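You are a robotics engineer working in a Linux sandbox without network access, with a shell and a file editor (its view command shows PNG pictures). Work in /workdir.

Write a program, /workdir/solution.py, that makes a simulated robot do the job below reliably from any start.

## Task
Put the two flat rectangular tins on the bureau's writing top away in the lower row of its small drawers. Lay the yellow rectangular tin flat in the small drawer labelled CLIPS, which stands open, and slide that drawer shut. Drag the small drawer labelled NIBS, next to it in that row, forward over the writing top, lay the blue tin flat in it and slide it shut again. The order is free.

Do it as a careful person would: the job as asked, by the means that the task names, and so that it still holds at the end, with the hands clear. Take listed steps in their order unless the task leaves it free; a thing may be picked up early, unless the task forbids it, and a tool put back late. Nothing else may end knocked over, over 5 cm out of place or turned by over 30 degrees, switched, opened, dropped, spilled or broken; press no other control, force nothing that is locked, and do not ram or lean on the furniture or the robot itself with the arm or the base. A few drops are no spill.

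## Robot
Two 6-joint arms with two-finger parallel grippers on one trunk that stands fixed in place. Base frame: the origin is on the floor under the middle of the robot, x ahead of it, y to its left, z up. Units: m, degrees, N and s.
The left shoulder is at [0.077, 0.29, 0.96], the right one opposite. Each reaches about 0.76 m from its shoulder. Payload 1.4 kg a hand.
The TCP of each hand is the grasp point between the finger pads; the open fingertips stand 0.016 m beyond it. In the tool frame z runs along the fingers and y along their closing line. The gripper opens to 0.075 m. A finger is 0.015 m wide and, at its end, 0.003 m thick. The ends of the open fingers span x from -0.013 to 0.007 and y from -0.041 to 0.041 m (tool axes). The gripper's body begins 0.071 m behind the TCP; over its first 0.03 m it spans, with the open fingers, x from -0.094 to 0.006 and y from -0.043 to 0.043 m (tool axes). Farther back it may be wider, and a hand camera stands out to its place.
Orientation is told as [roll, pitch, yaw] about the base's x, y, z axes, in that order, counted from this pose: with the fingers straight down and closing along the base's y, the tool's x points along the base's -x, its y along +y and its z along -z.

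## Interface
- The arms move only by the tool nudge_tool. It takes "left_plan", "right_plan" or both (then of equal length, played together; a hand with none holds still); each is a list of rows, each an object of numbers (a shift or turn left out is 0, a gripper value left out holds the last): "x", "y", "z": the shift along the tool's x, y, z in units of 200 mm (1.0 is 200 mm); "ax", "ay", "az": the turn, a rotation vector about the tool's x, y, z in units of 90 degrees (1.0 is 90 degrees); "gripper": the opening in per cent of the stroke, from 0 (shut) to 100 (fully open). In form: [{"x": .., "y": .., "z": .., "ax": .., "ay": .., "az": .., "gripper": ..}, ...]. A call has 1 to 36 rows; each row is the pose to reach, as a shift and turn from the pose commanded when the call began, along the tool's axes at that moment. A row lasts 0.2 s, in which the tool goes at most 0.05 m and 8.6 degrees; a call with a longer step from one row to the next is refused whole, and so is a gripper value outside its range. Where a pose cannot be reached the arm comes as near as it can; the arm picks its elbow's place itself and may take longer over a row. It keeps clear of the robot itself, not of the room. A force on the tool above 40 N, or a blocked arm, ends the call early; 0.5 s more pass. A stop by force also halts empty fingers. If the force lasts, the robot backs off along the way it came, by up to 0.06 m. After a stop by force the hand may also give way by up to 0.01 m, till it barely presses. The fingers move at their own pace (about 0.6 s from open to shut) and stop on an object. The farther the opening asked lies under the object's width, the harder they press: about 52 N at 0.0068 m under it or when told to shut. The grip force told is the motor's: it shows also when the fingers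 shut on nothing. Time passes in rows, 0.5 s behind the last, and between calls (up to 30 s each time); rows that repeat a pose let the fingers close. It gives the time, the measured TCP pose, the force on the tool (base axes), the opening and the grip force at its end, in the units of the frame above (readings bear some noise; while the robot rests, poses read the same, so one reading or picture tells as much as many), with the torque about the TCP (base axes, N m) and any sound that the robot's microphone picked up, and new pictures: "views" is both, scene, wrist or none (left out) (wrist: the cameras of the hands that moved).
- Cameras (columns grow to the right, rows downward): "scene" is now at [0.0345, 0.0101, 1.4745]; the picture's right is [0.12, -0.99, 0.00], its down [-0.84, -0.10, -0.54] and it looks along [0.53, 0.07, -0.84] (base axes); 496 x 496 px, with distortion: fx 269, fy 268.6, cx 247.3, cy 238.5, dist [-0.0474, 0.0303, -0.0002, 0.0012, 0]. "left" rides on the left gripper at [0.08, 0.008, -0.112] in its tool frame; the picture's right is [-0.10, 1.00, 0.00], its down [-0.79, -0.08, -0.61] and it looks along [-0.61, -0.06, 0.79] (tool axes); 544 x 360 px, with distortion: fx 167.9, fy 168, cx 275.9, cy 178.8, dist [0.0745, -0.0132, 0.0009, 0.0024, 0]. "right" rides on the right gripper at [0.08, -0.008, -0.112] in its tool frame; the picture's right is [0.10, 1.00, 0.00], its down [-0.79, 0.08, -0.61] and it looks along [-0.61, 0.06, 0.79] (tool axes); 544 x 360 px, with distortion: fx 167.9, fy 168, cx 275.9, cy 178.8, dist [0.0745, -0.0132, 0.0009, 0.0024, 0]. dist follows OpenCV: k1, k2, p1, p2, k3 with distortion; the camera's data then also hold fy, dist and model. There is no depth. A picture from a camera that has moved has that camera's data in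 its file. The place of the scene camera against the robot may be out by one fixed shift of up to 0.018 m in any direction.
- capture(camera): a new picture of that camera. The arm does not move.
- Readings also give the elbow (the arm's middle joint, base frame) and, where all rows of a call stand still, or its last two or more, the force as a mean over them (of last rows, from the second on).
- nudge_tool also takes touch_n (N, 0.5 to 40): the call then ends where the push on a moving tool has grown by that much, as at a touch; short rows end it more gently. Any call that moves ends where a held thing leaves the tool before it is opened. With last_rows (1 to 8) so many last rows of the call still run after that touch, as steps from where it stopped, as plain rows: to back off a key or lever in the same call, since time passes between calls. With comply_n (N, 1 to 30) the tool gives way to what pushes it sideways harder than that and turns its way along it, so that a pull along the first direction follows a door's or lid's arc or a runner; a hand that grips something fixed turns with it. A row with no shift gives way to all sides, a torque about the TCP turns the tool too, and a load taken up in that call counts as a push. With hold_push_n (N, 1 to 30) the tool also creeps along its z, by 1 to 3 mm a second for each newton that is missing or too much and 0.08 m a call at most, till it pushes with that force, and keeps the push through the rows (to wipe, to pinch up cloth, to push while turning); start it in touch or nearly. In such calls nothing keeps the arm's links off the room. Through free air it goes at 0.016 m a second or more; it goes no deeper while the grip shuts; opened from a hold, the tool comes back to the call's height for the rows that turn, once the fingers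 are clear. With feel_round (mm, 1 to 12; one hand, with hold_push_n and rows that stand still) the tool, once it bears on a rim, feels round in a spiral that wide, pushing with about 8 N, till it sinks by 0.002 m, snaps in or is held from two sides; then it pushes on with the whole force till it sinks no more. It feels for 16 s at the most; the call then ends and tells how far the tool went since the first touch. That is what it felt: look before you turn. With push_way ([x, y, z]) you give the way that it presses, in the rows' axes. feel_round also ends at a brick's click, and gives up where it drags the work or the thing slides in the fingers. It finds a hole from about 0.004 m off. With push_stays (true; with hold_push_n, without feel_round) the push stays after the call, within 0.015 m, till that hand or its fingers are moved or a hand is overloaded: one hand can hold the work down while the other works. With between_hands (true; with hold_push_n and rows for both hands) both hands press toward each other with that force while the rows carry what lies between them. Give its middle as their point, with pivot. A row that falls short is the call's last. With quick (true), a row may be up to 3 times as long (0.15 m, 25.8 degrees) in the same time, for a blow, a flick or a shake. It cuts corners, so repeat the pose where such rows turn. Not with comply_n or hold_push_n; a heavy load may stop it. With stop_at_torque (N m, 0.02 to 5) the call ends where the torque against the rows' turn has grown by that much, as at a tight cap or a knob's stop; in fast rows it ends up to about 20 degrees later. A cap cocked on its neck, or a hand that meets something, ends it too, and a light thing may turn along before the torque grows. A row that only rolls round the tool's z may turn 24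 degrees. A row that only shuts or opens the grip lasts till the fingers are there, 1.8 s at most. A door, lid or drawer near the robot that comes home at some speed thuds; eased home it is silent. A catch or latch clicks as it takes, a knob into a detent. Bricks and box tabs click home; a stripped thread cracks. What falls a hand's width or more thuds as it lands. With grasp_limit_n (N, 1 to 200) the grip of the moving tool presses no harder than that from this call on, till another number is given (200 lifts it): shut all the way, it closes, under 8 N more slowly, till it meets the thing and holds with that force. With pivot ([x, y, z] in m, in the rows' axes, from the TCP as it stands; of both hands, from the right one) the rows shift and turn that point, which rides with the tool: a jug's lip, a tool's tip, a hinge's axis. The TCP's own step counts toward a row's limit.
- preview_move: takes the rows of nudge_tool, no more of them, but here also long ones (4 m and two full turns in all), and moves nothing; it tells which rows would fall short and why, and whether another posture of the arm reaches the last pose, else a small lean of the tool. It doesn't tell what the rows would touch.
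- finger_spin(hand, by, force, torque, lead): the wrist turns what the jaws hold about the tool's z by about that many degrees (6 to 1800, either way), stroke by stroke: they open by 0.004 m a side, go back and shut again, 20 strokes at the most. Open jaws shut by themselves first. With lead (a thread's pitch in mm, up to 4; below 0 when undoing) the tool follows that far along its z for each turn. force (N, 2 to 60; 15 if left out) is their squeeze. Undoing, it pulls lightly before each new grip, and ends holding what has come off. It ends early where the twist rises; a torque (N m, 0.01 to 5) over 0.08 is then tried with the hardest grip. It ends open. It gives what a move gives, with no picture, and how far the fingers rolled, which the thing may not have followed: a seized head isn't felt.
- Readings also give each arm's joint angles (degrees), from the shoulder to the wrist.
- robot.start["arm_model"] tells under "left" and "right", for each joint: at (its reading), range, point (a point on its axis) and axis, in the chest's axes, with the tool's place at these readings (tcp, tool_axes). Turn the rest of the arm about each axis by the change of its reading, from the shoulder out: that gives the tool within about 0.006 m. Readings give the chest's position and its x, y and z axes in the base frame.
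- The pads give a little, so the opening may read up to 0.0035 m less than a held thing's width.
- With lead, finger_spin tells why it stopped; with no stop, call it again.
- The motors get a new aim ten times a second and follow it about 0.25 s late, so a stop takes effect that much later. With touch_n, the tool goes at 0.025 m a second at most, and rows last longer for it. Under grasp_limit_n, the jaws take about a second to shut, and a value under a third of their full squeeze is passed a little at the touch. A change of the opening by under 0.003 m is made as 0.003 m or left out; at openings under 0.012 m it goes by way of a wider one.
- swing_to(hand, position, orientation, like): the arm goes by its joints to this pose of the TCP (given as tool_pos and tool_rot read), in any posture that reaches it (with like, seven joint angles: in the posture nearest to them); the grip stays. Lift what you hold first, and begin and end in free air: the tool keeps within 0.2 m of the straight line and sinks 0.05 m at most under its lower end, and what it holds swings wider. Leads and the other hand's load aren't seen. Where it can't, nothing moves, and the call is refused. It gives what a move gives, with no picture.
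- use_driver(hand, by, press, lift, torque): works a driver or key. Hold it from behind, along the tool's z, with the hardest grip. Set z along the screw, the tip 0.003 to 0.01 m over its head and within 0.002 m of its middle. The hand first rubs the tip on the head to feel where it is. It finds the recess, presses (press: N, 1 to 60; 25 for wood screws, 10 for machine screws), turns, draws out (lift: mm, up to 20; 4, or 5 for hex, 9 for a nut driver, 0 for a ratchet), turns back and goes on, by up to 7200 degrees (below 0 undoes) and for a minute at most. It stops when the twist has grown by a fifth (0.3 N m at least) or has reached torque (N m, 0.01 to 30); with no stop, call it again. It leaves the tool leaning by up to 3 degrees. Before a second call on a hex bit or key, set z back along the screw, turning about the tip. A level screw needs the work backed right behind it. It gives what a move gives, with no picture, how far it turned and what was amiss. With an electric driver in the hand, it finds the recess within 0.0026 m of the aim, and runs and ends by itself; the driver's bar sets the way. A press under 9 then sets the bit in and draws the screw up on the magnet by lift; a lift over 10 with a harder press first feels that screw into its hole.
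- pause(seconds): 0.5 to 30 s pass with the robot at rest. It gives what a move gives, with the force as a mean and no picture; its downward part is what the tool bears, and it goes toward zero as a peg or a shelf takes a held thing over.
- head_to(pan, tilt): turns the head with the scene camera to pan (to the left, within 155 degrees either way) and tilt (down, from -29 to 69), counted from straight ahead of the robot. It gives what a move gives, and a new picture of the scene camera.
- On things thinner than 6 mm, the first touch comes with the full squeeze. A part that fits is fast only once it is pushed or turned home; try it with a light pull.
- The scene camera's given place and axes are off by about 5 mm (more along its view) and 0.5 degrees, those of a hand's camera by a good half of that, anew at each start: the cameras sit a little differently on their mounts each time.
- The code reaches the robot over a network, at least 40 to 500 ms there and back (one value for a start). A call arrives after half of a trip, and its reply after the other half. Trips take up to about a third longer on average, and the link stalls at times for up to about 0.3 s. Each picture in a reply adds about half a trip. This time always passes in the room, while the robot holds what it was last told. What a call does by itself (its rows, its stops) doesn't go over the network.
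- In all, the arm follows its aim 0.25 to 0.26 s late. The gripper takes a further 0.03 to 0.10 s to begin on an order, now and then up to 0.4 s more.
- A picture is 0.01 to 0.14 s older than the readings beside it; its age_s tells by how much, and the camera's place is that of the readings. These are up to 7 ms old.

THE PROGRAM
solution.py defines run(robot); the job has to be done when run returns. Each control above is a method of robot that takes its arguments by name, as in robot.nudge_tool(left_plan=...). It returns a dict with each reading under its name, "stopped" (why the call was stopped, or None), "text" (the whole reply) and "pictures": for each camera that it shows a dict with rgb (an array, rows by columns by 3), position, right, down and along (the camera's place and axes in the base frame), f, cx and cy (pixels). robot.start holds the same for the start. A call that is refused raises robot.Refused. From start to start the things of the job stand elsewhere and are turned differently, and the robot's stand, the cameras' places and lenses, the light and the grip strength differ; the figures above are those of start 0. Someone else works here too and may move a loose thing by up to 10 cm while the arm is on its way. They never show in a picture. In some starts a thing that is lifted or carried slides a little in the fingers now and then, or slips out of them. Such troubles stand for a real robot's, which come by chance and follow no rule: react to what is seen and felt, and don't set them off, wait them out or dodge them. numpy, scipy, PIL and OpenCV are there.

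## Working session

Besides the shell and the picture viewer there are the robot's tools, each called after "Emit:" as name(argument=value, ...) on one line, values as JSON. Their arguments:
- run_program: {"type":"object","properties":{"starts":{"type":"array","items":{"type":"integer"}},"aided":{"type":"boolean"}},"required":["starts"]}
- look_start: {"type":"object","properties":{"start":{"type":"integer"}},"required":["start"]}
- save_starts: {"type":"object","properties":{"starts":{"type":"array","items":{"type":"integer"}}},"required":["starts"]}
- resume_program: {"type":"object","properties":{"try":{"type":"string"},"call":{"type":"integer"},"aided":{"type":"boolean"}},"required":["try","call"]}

Start 0 reads:
clock: 0.0
left_tool_pos: [0.3052, 0.1342, 0.9538]
left_tool_rot: [-0.1, 0.1, 0.0]
left_contact_force: [0.1, 0.0, -1.3]
left_torque: [0.04, -0.02, 0.0]
left_finger_gap: 0.075
left_gripper_force: 0.1
left_joint angles: [29.7, 13.7, 0.0, 95.2, 71.2, 89.8, 29.7]
left_elbow: [0.1322, 0.2589, 1.216]
right_tool_pos: [0.3067, -0.1285, 0.9949]
right_tool_rot: [0.4, 0.1, 0.2]
right_contact_force: [0.2, 0.3, 0.3]
right_torque: [0.01, 0.01, 0.02]
right_finger_gap: 0.075
right_gripper_force: 0.0
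right_joint angles: [30.4, 14.4, 0.0, 84.9, 80.6, 89.6, 30.2]
right_elbow: [0.134, -0.257, 1.2159]
chest position: [0.0, -0.0, 0.96]
chest axes: [[1.0, 0.0, 0.0], [0.0, 1.0, 0.0], [0.0, 0.0, 1.0]]
head pan, tilt: [7.2, 57.4]
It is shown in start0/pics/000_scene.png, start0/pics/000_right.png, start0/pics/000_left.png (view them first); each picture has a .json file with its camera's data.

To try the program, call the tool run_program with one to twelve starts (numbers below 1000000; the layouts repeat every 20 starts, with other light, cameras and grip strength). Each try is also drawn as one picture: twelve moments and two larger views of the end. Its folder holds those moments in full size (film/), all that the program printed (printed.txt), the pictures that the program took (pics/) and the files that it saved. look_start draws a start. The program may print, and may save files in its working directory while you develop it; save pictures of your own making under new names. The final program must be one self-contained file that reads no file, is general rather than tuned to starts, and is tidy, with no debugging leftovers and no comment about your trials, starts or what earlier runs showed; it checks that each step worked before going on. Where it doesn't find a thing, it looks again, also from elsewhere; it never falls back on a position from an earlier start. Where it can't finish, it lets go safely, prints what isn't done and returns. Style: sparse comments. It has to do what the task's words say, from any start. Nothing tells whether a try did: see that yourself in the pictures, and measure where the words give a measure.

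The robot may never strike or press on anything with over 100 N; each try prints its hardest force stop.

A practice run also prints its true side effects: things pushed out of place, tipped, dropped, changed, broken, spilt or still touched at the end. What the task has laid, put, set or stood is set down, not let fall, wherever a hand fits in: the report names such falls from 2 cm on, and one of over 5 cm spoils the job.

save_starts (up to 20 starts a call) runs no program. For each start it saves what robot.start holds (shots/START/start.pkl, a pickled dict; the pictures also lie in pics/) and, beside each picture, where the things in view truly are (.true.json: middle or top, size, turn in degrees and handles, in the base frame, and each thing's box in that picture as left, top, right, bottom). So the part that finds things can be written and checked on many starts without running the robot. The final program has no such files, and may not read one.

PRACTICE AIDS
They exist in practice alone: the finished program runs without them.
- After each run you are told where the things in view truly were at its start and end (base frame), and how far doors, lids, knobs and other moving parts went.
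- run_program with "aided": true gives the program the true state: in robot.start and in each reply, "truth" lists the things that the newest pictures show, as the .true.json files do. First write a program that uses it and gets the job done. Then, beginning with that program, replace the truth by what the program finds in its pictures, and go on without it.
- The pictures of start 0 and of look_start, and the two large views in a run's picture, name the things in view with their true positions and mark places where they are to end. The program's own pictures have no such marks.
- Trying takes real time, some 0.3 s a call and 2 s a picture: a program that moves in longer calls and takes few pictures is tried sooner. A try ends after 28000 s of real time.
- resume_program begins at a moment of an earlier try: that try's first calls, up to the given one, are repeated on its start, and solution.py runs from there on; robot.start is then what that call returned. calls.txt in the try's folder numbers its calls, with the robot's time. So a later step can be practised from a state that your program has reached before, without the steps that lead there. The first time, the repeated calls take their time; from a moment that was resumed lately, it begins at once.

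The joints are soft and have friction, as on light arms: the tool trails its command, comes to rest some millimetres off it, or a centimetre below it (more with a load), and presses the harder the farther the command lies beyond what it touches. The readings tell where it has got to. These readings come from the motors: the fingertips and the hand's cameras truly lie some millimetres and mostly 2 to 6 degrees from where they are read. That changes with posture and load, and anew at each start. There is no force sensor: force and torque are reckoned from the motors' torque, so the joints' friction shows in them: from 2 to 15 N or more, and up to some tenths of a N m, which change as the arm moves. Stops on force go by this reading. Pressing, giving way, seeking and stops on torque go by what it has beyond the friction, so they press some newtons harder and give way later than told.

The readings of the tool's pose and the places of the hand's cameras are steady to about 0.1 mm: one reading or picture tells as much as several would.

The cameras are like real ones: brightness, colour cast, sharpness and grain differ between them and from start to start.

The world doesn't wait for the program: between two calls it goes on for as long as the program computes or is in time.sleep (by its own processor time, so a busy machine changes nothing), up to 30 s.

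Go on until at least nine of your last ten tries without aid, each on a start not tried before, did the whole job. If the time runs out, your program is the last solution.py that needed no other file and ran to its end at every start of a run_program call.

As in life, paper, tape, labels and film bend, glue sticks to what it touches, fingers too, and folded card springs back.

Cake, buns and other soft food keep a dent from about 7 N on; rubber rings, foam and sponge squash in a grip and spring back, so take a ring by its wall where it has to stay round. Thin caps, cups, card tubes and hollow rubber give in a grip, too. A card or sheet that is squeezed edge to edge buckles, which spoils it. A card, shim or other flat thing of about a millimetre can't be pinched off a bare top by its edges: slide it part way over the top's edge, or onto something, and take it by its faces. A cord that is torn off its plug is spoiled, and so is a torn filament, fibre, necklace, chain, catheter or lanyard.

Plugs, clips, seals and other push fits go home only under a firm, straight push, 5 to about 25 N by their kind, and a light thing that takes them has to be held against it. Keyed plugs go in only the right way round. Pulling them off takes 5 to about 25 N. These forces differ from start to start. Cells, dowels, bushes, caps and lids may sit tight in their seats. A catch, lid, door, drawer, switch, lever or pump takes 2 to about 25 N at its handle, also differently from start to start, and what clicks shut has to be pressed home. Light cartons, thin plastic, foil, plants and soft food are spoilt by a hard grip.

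```bash
cd /workdir; ls -laR . | head -50; cat start0/pics/*.json; nproc; free -g; python3 -V; python3 -c "import cv2, scipy, numpy; print(cv2.__version__, scipy.__version__, numpy.__version__)"
```

```text
.:
total 16
drwxr-xr-x  4 agent agent 4096 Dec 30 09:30 .
drwxr-xr-x 22 root  root  4096 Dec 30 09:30 ..
drwxr-xr-x  2 agent agent 4096 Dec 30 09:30 pics
drwxr-xr-x  3 agent agent 4096 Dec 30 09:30 start0

./pics:
total 8
drwxr-xr-x 2 agent agent 4096 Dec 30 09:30 .
drwxr-xr-x 4 agent agent 4096 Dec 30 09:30 ..

./start0:
total 12
drwxr-xr-x 3 agent agent 4096 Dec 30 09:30 .
drwxr-xr-x 4 agent agent 4096 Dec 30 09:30 ..
drwxr-xr-x 2 agent agent 4096 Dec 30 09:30 pics

./start0/pics:
total 900
drwxr-xr-x 2 agent agent   4096 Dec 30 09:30 .
drwxr-xr-x 3 agent agent   4096 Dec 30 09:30 ..
-rw-r--r-- 1 agent agent    276 Jan  1  1970 000_left.json
-rw-r--r-- 1 agent agent 259488 Jan  1  1970 000_left.png
-rw-r--r-- 1 agent agent    274 Jan  1  1970 000_right.json
-rw-r--r-- 1 agent agent 318504 Jan  1  1970 000_right.png
-rw-r--r-- 1 agent agent    276 Jan  1  1970 000_scene.json
-rw-r--r-- 1 agent agent 317343 Jan  1  1970 000_scene.png
{"position": [0.227, 0.1435, 1.0647], "right": [0.0964, 0.9954, -0.0013], "down": [0.7885, -0.0754, 0.6104], "along": [0.6075, -0.0599, -0.792], "f": 167.9, "cx": 275.9, "cy": 178.8, "fy": 168.0, "dist": [0.0745, -0.0132, 0.0009, 0.0024, 0], "model": "radial", "age_s": 0.079}{"position": [0.2259, -0.138, 1.1071], "right": [-0.1017, 0.9948, 0.007], "down": [0.7883, 0.0763, 0.6106], "along": [0.6069, 0.0676, -0.792], "f": 167.9, "cx": 275.9, "cy": 178.8, "fy": 168.0, "dist": [0.0745, -0.0132, 0.0009, 0.0024, 0], "model": "radial", "age_s": 0.081}{"position": [0.0345, 0.0101, 1.4745], "right": [0.1245, -0.9922, 0.0], "down": [-0.836, -0.1049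, -0.5386], "along": [0.5344, 0.0671, -0.8426], "f": 269.0, "cx": 247.3, "cy": 238.5, "fy": 268.6, "dist": [-0.0474, 0.0303, -0.0002, 0.0012, 0], "model": "radial", "age_s": 0.108}2
               total        used        free      shared  buff/cache   available
Mem:               3           0           3           0           0           3
Swap:              0           0           0
Python 3.13.15
4.12.0 1.16.1 2.3.5
```

View /workdir/start0/pics/000_scene.png

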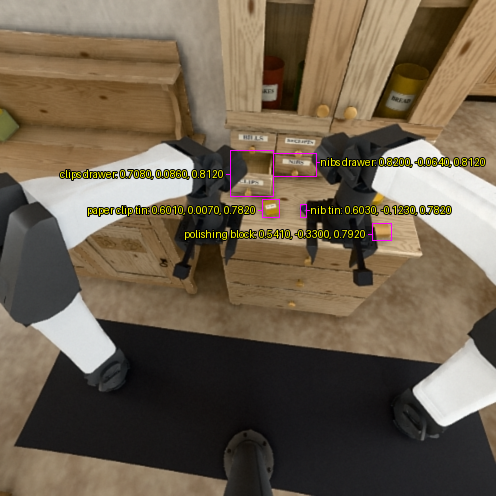

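View /workdir/start0/pics/000_right.png

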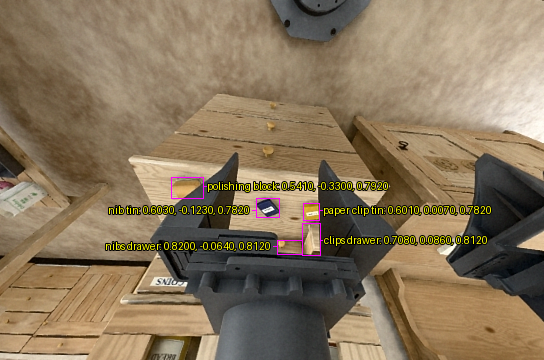

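View /workdir/start0/pics/000_left.png

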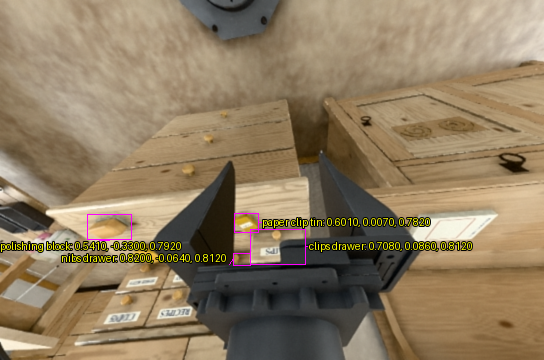

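Emit:
save_starts(starts=[0,1,2,3,4,5,6,7,8,9,10,11,12,13,14,15,16,17,18,19])

```text
shots/0: start.pkl, pics/000_scene.true.json, pics/000_right.true.json, pics/000_left.true.json
shots/1: start.pkl, pics/000_scene.true.json, pics/000_right.true.json, pics/000_left.true.json
shots/2: start.pkl, pics/000_scene.true.json, pics/000_right.true.json, pics/000_left.true.json
shots/3: start.pkl, pics/000_scene.true.json, pics/000_right.true.json, pics/000_left.true.json
shots/4: start.pkl, pics/000_scene.true.json, pics/000_right.true.json, pics/000_left.true.json
shots/5: start.pkl, pics/000_scene.true.json, pics/000_right.true.json, pics/000_left.true.json
shots/6: start.pkl, pics/000_scene.true.json, pics/000_right.true.json, pics/000_left.true.json
shots/7: start.pkl, pics/000_scene.true.json, pics/000_right.true.json, pics/000_left.true.json
shots/8: start.pkl, pics/000_scene.true.json, pics/000_right.true.json, pics/000_left.true.json
shots/9: start.pkl, pics/000_scene.true.json, pics/000_right.true.json, pics/000_left.true.json
shots/10: start.pkl, pics/000_scene.true.json, pics/000_right.true.json, pics/000_left.true.json
shots/11: start.pkl, pics/000_scene.true.json, pics/000_right.true.json, pics/000_left.true.json
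shots/12: start.pkl, pics/000_scene.true.json, pics/000_right.true.json, pics/000_left.true.json
shots/13: start.pkl, pics/000_scene.true.json, pics/000_right.true.json, pics/000_left.true.json
shots/14: start.pkl, pics/000_scene.true.json, pics/000_right.true.json, pics/000_left.true.json
shots/15: start.pkl, pics/000_scene.true.json, pics/000_right.true.json, pics/000_left.true.json
shots/16: start.pkl, pics/000_scene.true.json, pics/000_right.true.json, pics/000_left.true.json
shots/17: start.pkl, pics/000_scene.true.json, pics/000_right.true.json, pics/000_left.true.json
shots/18: start.pkl, pics/000_scene.true.json, pics/000_right.true.json, pics/000_left.true.json
shots/19: start.pkl, pics/000_scene.true.json, pics/000_right.true.json, pics/000_left.true.json
```

Emit:
look_start(start=1)

```text
clock: 0.0
left_tool_pos: [0.2741, -0.0034, 0.9552]
left_tool_rot: [0.0, -0.5, -0.1]
left_contact_force: [-1.0, 0.5, 0.6]
left_torque: [-0.04, 0.0, -0.02]
left_finger_gap: 0.075
left_gripper_force: 0.2
left_joint angles: [49.8, 28.2, 0.0, 74.9, 76.6, 90.4, 49.7]
left_elbow: [0.1531, 0.19, 1.1929]
right_tool_pos: [0.3069, -0.4529, 1.0102]
right_tool_rot: [0.3, -0.3, -0.2]
right_contact_force: [-0.6, -0.1, -1.1]
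right_torque: [-0.01, 0.0, 0.0]
right_finger_gap: 0.075
right_gripper_force: 0.0
right_joint angles: [-28.0, 12.7, 0.0, 83.5, 83.7, 89.6, -27.8]
right_elbow: [0.129, -0.3371, 1.218]
chest position: [-0.0001, -0.0, 0.9598]
chest axes: [[1.0, 0.0004, 0.0], [-0.0004, 1.0, 0.0], [0.0, 0.0, 1.0]]
head pan, tilt: [-56.2, 46.8]
pictures: runs/002_start1/pics/000_scene.png, runs/002_start1/pics/000_right.png, runs/002_start1/pics/000_left.png
```

```bash
cd /workdir; ls shots/0 shots/0/pics; cat shots/0/pics/000_scene.true.json; echo; python3 -c "
import pickle
d=pickle.load(open('shots/0/start.pkl','rb'))
for k,v in d.items():
    if k=='pictures':
        for c,p in v.items(): print(c,{a:(b if a!='rgb' else b.shape) for a,b in p.items()})
    else: print(k,repr(v))
"
```

```text
shots/0:
pics
start.pkl

shots/0/pics:
000_left.json
000_left.png
000_left.true.json
000_right.json
000_right.png
000_right.true.json
000_scene.json
000_scene.png
000_scene.true.json
{"time_s": 0.0, "things": [{"name": "paper clip tin", "centre": [0.601, 0.007, 0.782], "size": [0.044, 0.06, 0.014], "yaw": -70.0, "tilt": 0, "foot_top_z": [0.775, 0.789], "box": [262, 199, 279, 217]}, {"name": "clips drawer", "centre": [0.708, 0.086, 0.812], "handles": [[0.632, 0.086, 0.806]], "moves": "slides", "axis": [-1.0, 0.0, 0.0], "now": 0.112, "shut_open": [0.0, 0.112], "box": [230, 150, 273, 196]}, {"name": "nibs drawer", "centre": [0.82, -0.064, 0.812], "handles": [[0.744, -0.064, 0.806]], "moves": "slides", "axis": [-1.0, 0.0, 0.0], "now": 0.0, "shut_open": [0.0, 0.112], "box": [273, 153, 316, 176]}, {"name": "nib tin", "centre": [0.603, -0.123, 0.782], "size": [0.044, 0.06, 0.014], "yaw": 127.0, "tilt": 0, "foot_top_z": [0.775, 0.789], "box": [300, 204, 306, 217]}, {"name": "polishing block", "centre": [0.541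, -0.33, 0.792], "size": [0.06, 0.044, 0.035], "yaw": -80.0, "tilt": 0, "foot_top_z": [0.775, 0.81], "box": [372, 223, 391, 240]}]}
stopped None
text 'clock: 0.0\nleft_tool_pos: [0.3052, 0.1342, 0.9538]\nleft_tool_rot: [-0.1, 0.1, 0.0]\nleft_contact_force: [0.1, 0.0, -1.3]\nleft_torque: [0.04, -0.02, 0.0]\nleft_finger_gap: 0.075\nleft_gripper_force: 0.1\nleft_joint angles: [29.7, 13.7, 0.0, 95.2, 71.2, 89.8, 29.7]\nleft_elbow: [0.1322, 0.2589, 1.216]\nright_tool_pos: [0.3067, -0.1285, 0.9949]\nright_tool_rot: [0.4, 0.1, 0.2]\nright_contact_force: [0.2, 0.3, 0.3]\nright_torque: [0.01, 0.01, 0.02]\nright_finger_gap: 0.075\nright_gripper_force: 0.0\nright_joint angles: [30.4, 14.4, 0.0, 84.9, 80.6, 89.6, 30.2]\nright_elbow: [0.134, -0.257, 1.2159]\nchest position: [0.0, -0.0, 0.96]\nchest axes: [[1.0, 0.0, 0.0], [0.0, 1.0, 0.0], [0.0, 0.0, 1.0]]\nhead pan, tilt: [7.2, 57.4]'
clock 0.0
left_tool_pos [0.3052, 0.1342, 0.9538]
left_tool_rot [-0.1, 0.1, 0.0]
left_contact_force [0.1, 0.0, -1.3]
left_torque [0.04, -0.02, 0.0]
left_finger_gap 0.075
left_gripper_force 0.1
left_joint angles [29.7, 13.7, 0.0, 95.2, 71.2, 89.8, 29.7]
left_elbow [0.1322, 0.2589, 1.216]
right_tool_pos [0.3067, -0.1285, 0.9949]
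right_tool_rot [0.4, 0.1, 0.2]
right_contact_force [0.2, 0.3, 0.3]
right_torque [0.01, 0.01, 0.02]
right_finger_gap 0.075
right_gripper_force 0.0
right_joint angles [30.4, 14.4, 0.0, 84.9, 80.6, 89.6, 30.2]
right_elbow [0.134, -0.257, 1.2159]
chest position [0.0, -0.0, 0.96]
chest axes [[1.0, 0.0, 0.0], [0.0, 1.0, 0.0], [0.0, 0.0, 1.0]]
head pan, tilt [7.2, 57.4]
scene {'position': array([0.0345, 0.0101, 1.4745]), 'right': array([ 0.1245, -0.9922,  0.    ]), 'down': array([-0.836 , -0.1049, -0.5386]), 'along': array([ 0.5344,  0.0671, -0.8426]), 'f': 269.0, 'cx': 247.3, 'cy': 238.5, 'fy': 268.6, 'dist': array([-0.0474,  0.0303, -0.0002,  0.0012,  0.    ]), 'model': 'radial', 'age_s': 0.108, 'rgb': (496, 496, 3)}
right {'position': array([ 0.2259, -0.138 ,  1.1071]), 'right': array([-0.1017,  0.9948,  0.007 ]), 'down': array([0.7883, 0.0763, 0.6106]), 'along': array([ 0.6069,  0.0676, -0.792 ]), 'f': 167.9, 'cx': 275.9, 'cy': 178.8, 'fy': 168.0, 'dist': array([ 0.0745, -0.0132,  0.0009,  0.0024,  0.    ]), 'model': 'radial', 'age_s': 0.081, 'rgb': (360, 544, 3)}
left {'position': array([0.227 , 0.1435, 1.0647]), 'right': array([ 0.0964,  0.9954, -0.0013]), 'down': array([ 0.7885, -0.0754,  0.6104]), 'along': array([ 0.6075, -0.0599, -0.792 ]), 'f': 167.9, 'cx': 275.9, 'cy': 178.8, 'fy': 168.0, 'dist': array([ 0.0745, -0.0132,  0.0009,  0.0024,  0.    ]), 'model': 'radial', 'age_s': 0.079, 'rgb': (360, 544, 3)}
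arm_model {'left': {'at': [29.73, 13.7, 0.0, 95.16, 71.19, 89.84, 29.71], 'range': [[-148.0, 173.0], [-88.0, 118.0], [0.0, 0.0], [2.0, 175.0], [-88.0, 88.0], [2.0, 178.0], [-118.0, 118.0]], 'point': [[0.06, 0.3, -0.0409], [0.0774, 0.2901, 0.0], [0.0774, 0.2901, 0.0], [0.1316, 0.2591, 0.2565], [0.3498, 0.1345, 0.2341], [0.3841, 0.1149, 0.1601], [0.3497, 0.1344, 0.1248]], 'axis': [[0.0, 0.0, -1.0], [0.4959, 0.8684, 0.0], [0.0, 0.0, 0.0], [0.4959, 0.8684, 0.0], [0.4959, 0.8684, 0.0], [0.8684, -0.4959, -0.0008], [0.0021, 0.002, 1.0]], 'slides': [False, False, False, False, False, False, False], 'tcp': [0.3054, 0.1342, -0.0061], 'tool_axes': [[-1.0, 0.0004, 0.0021], [0.0004, 1.0, -0.002], [-0.0021, -0.002, -1.0]]}, 'right': {'at': [30.36, 14.43, 0.0, 84.89, 80.62, 89.62, 30.19], 'range': [[-148.0, 173.0], [-88.0, 118.0], [0.0, 0.0], [2.0, 175.0], [-88.0, 88.0], [2.0, 178.0], [-118.0, 118.0]], 'point': [[0.06, -0.3, -0.0409], [0.0772, -0.2899, 0.0], [0.0772, -0.2899, 0.0], [0.134, -0.2566, 0.2557], [0.351, -0.1295, 0.2752], [0.3852, -0.1095, 0.2012], [0.351, -0.1293, 0.1659]], 'axis': [[0.0, 0.0, 1.0], [-0.5054, 0.8629, 0.0], [0.0, 0.0, 0.0], [-0.5054, 0.8629, 0.0], [-0.5054, 0.8629, 0.0], [-0.8629, -0.5054, -0.001], [-0.0024, 0.0062, -1.0]], 'slides': [False, False, False, False, False, False, False], 'tcp': [0.3067, -0.1286, 0.035], 'tool_axes': [[-1.0, -0.0028, 0.0024], [-0.0028, 1.0, 0.0062], [-0.0024, 0.0062, -1.0]]}}
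```

```bash
cd /workdir; python3 -c "
import cv2,numpy as np
for k in range(2):
    ims=[cv2.imread(f'shots/{i}/pics/000_scene.png') for i in range(k*10,k*10+10)]
    for i,im in enumerate(ims): cv2.putText(im,str(k*10+i),(5,25),0,0.9,(0,0,255),2)
    ims+= [np.zeros_like(ims[0])]*2
    cv2.imwrite(f'm{k}.png',np.vstack([np.hstack(ims[j*4:j*4+4]) for j in range(3)]))
"
```

```text
(no output)
```

View /workdir/m0.png

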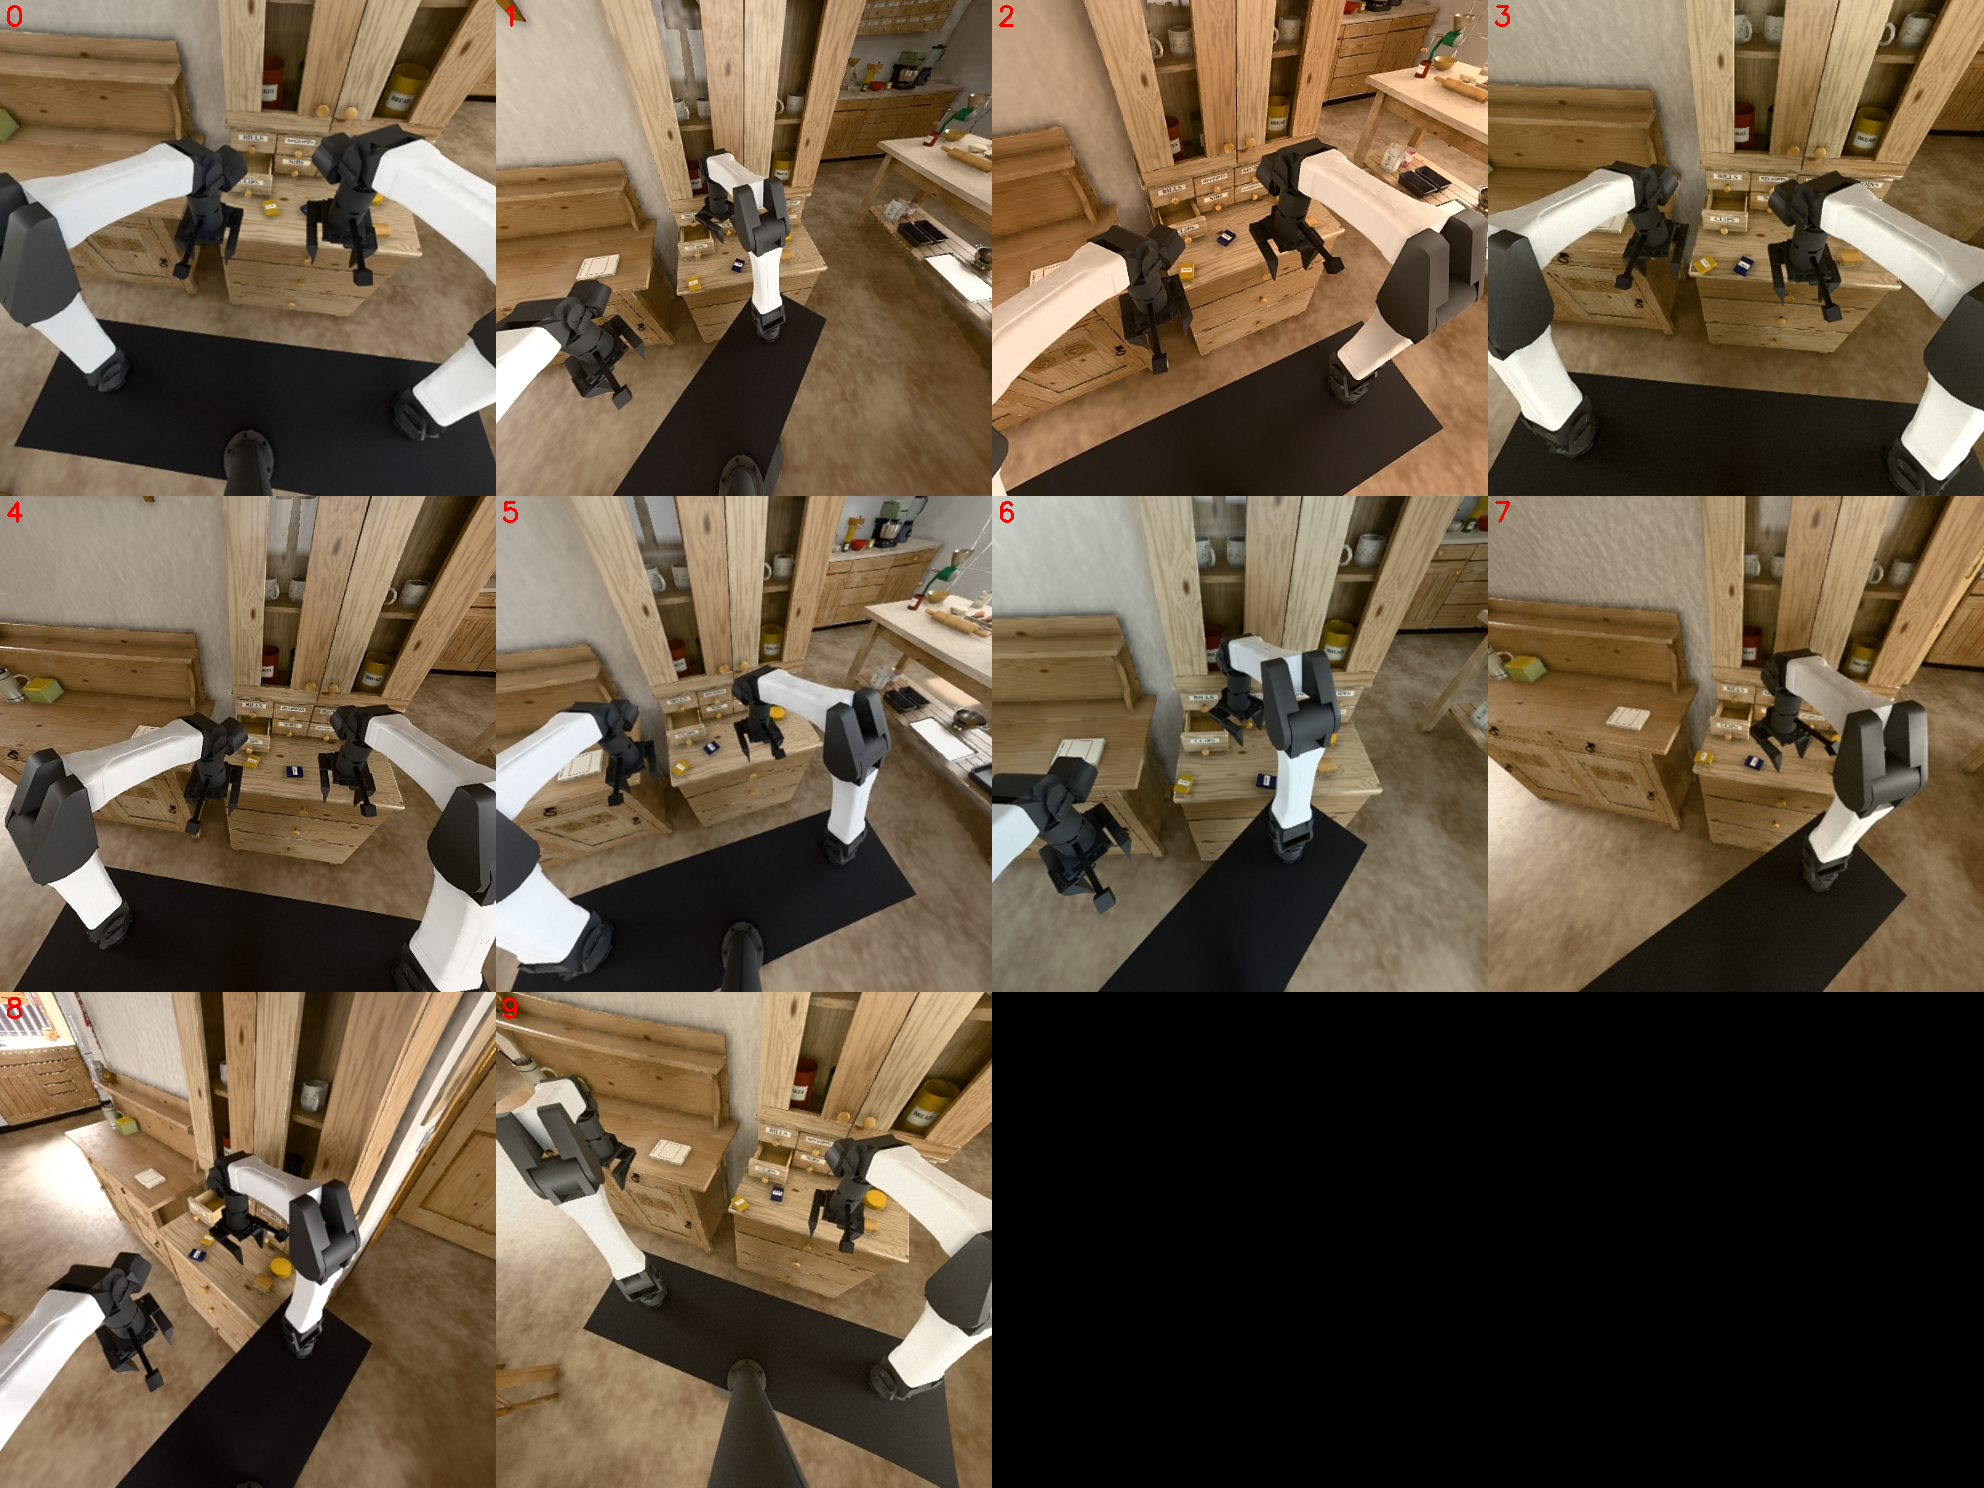

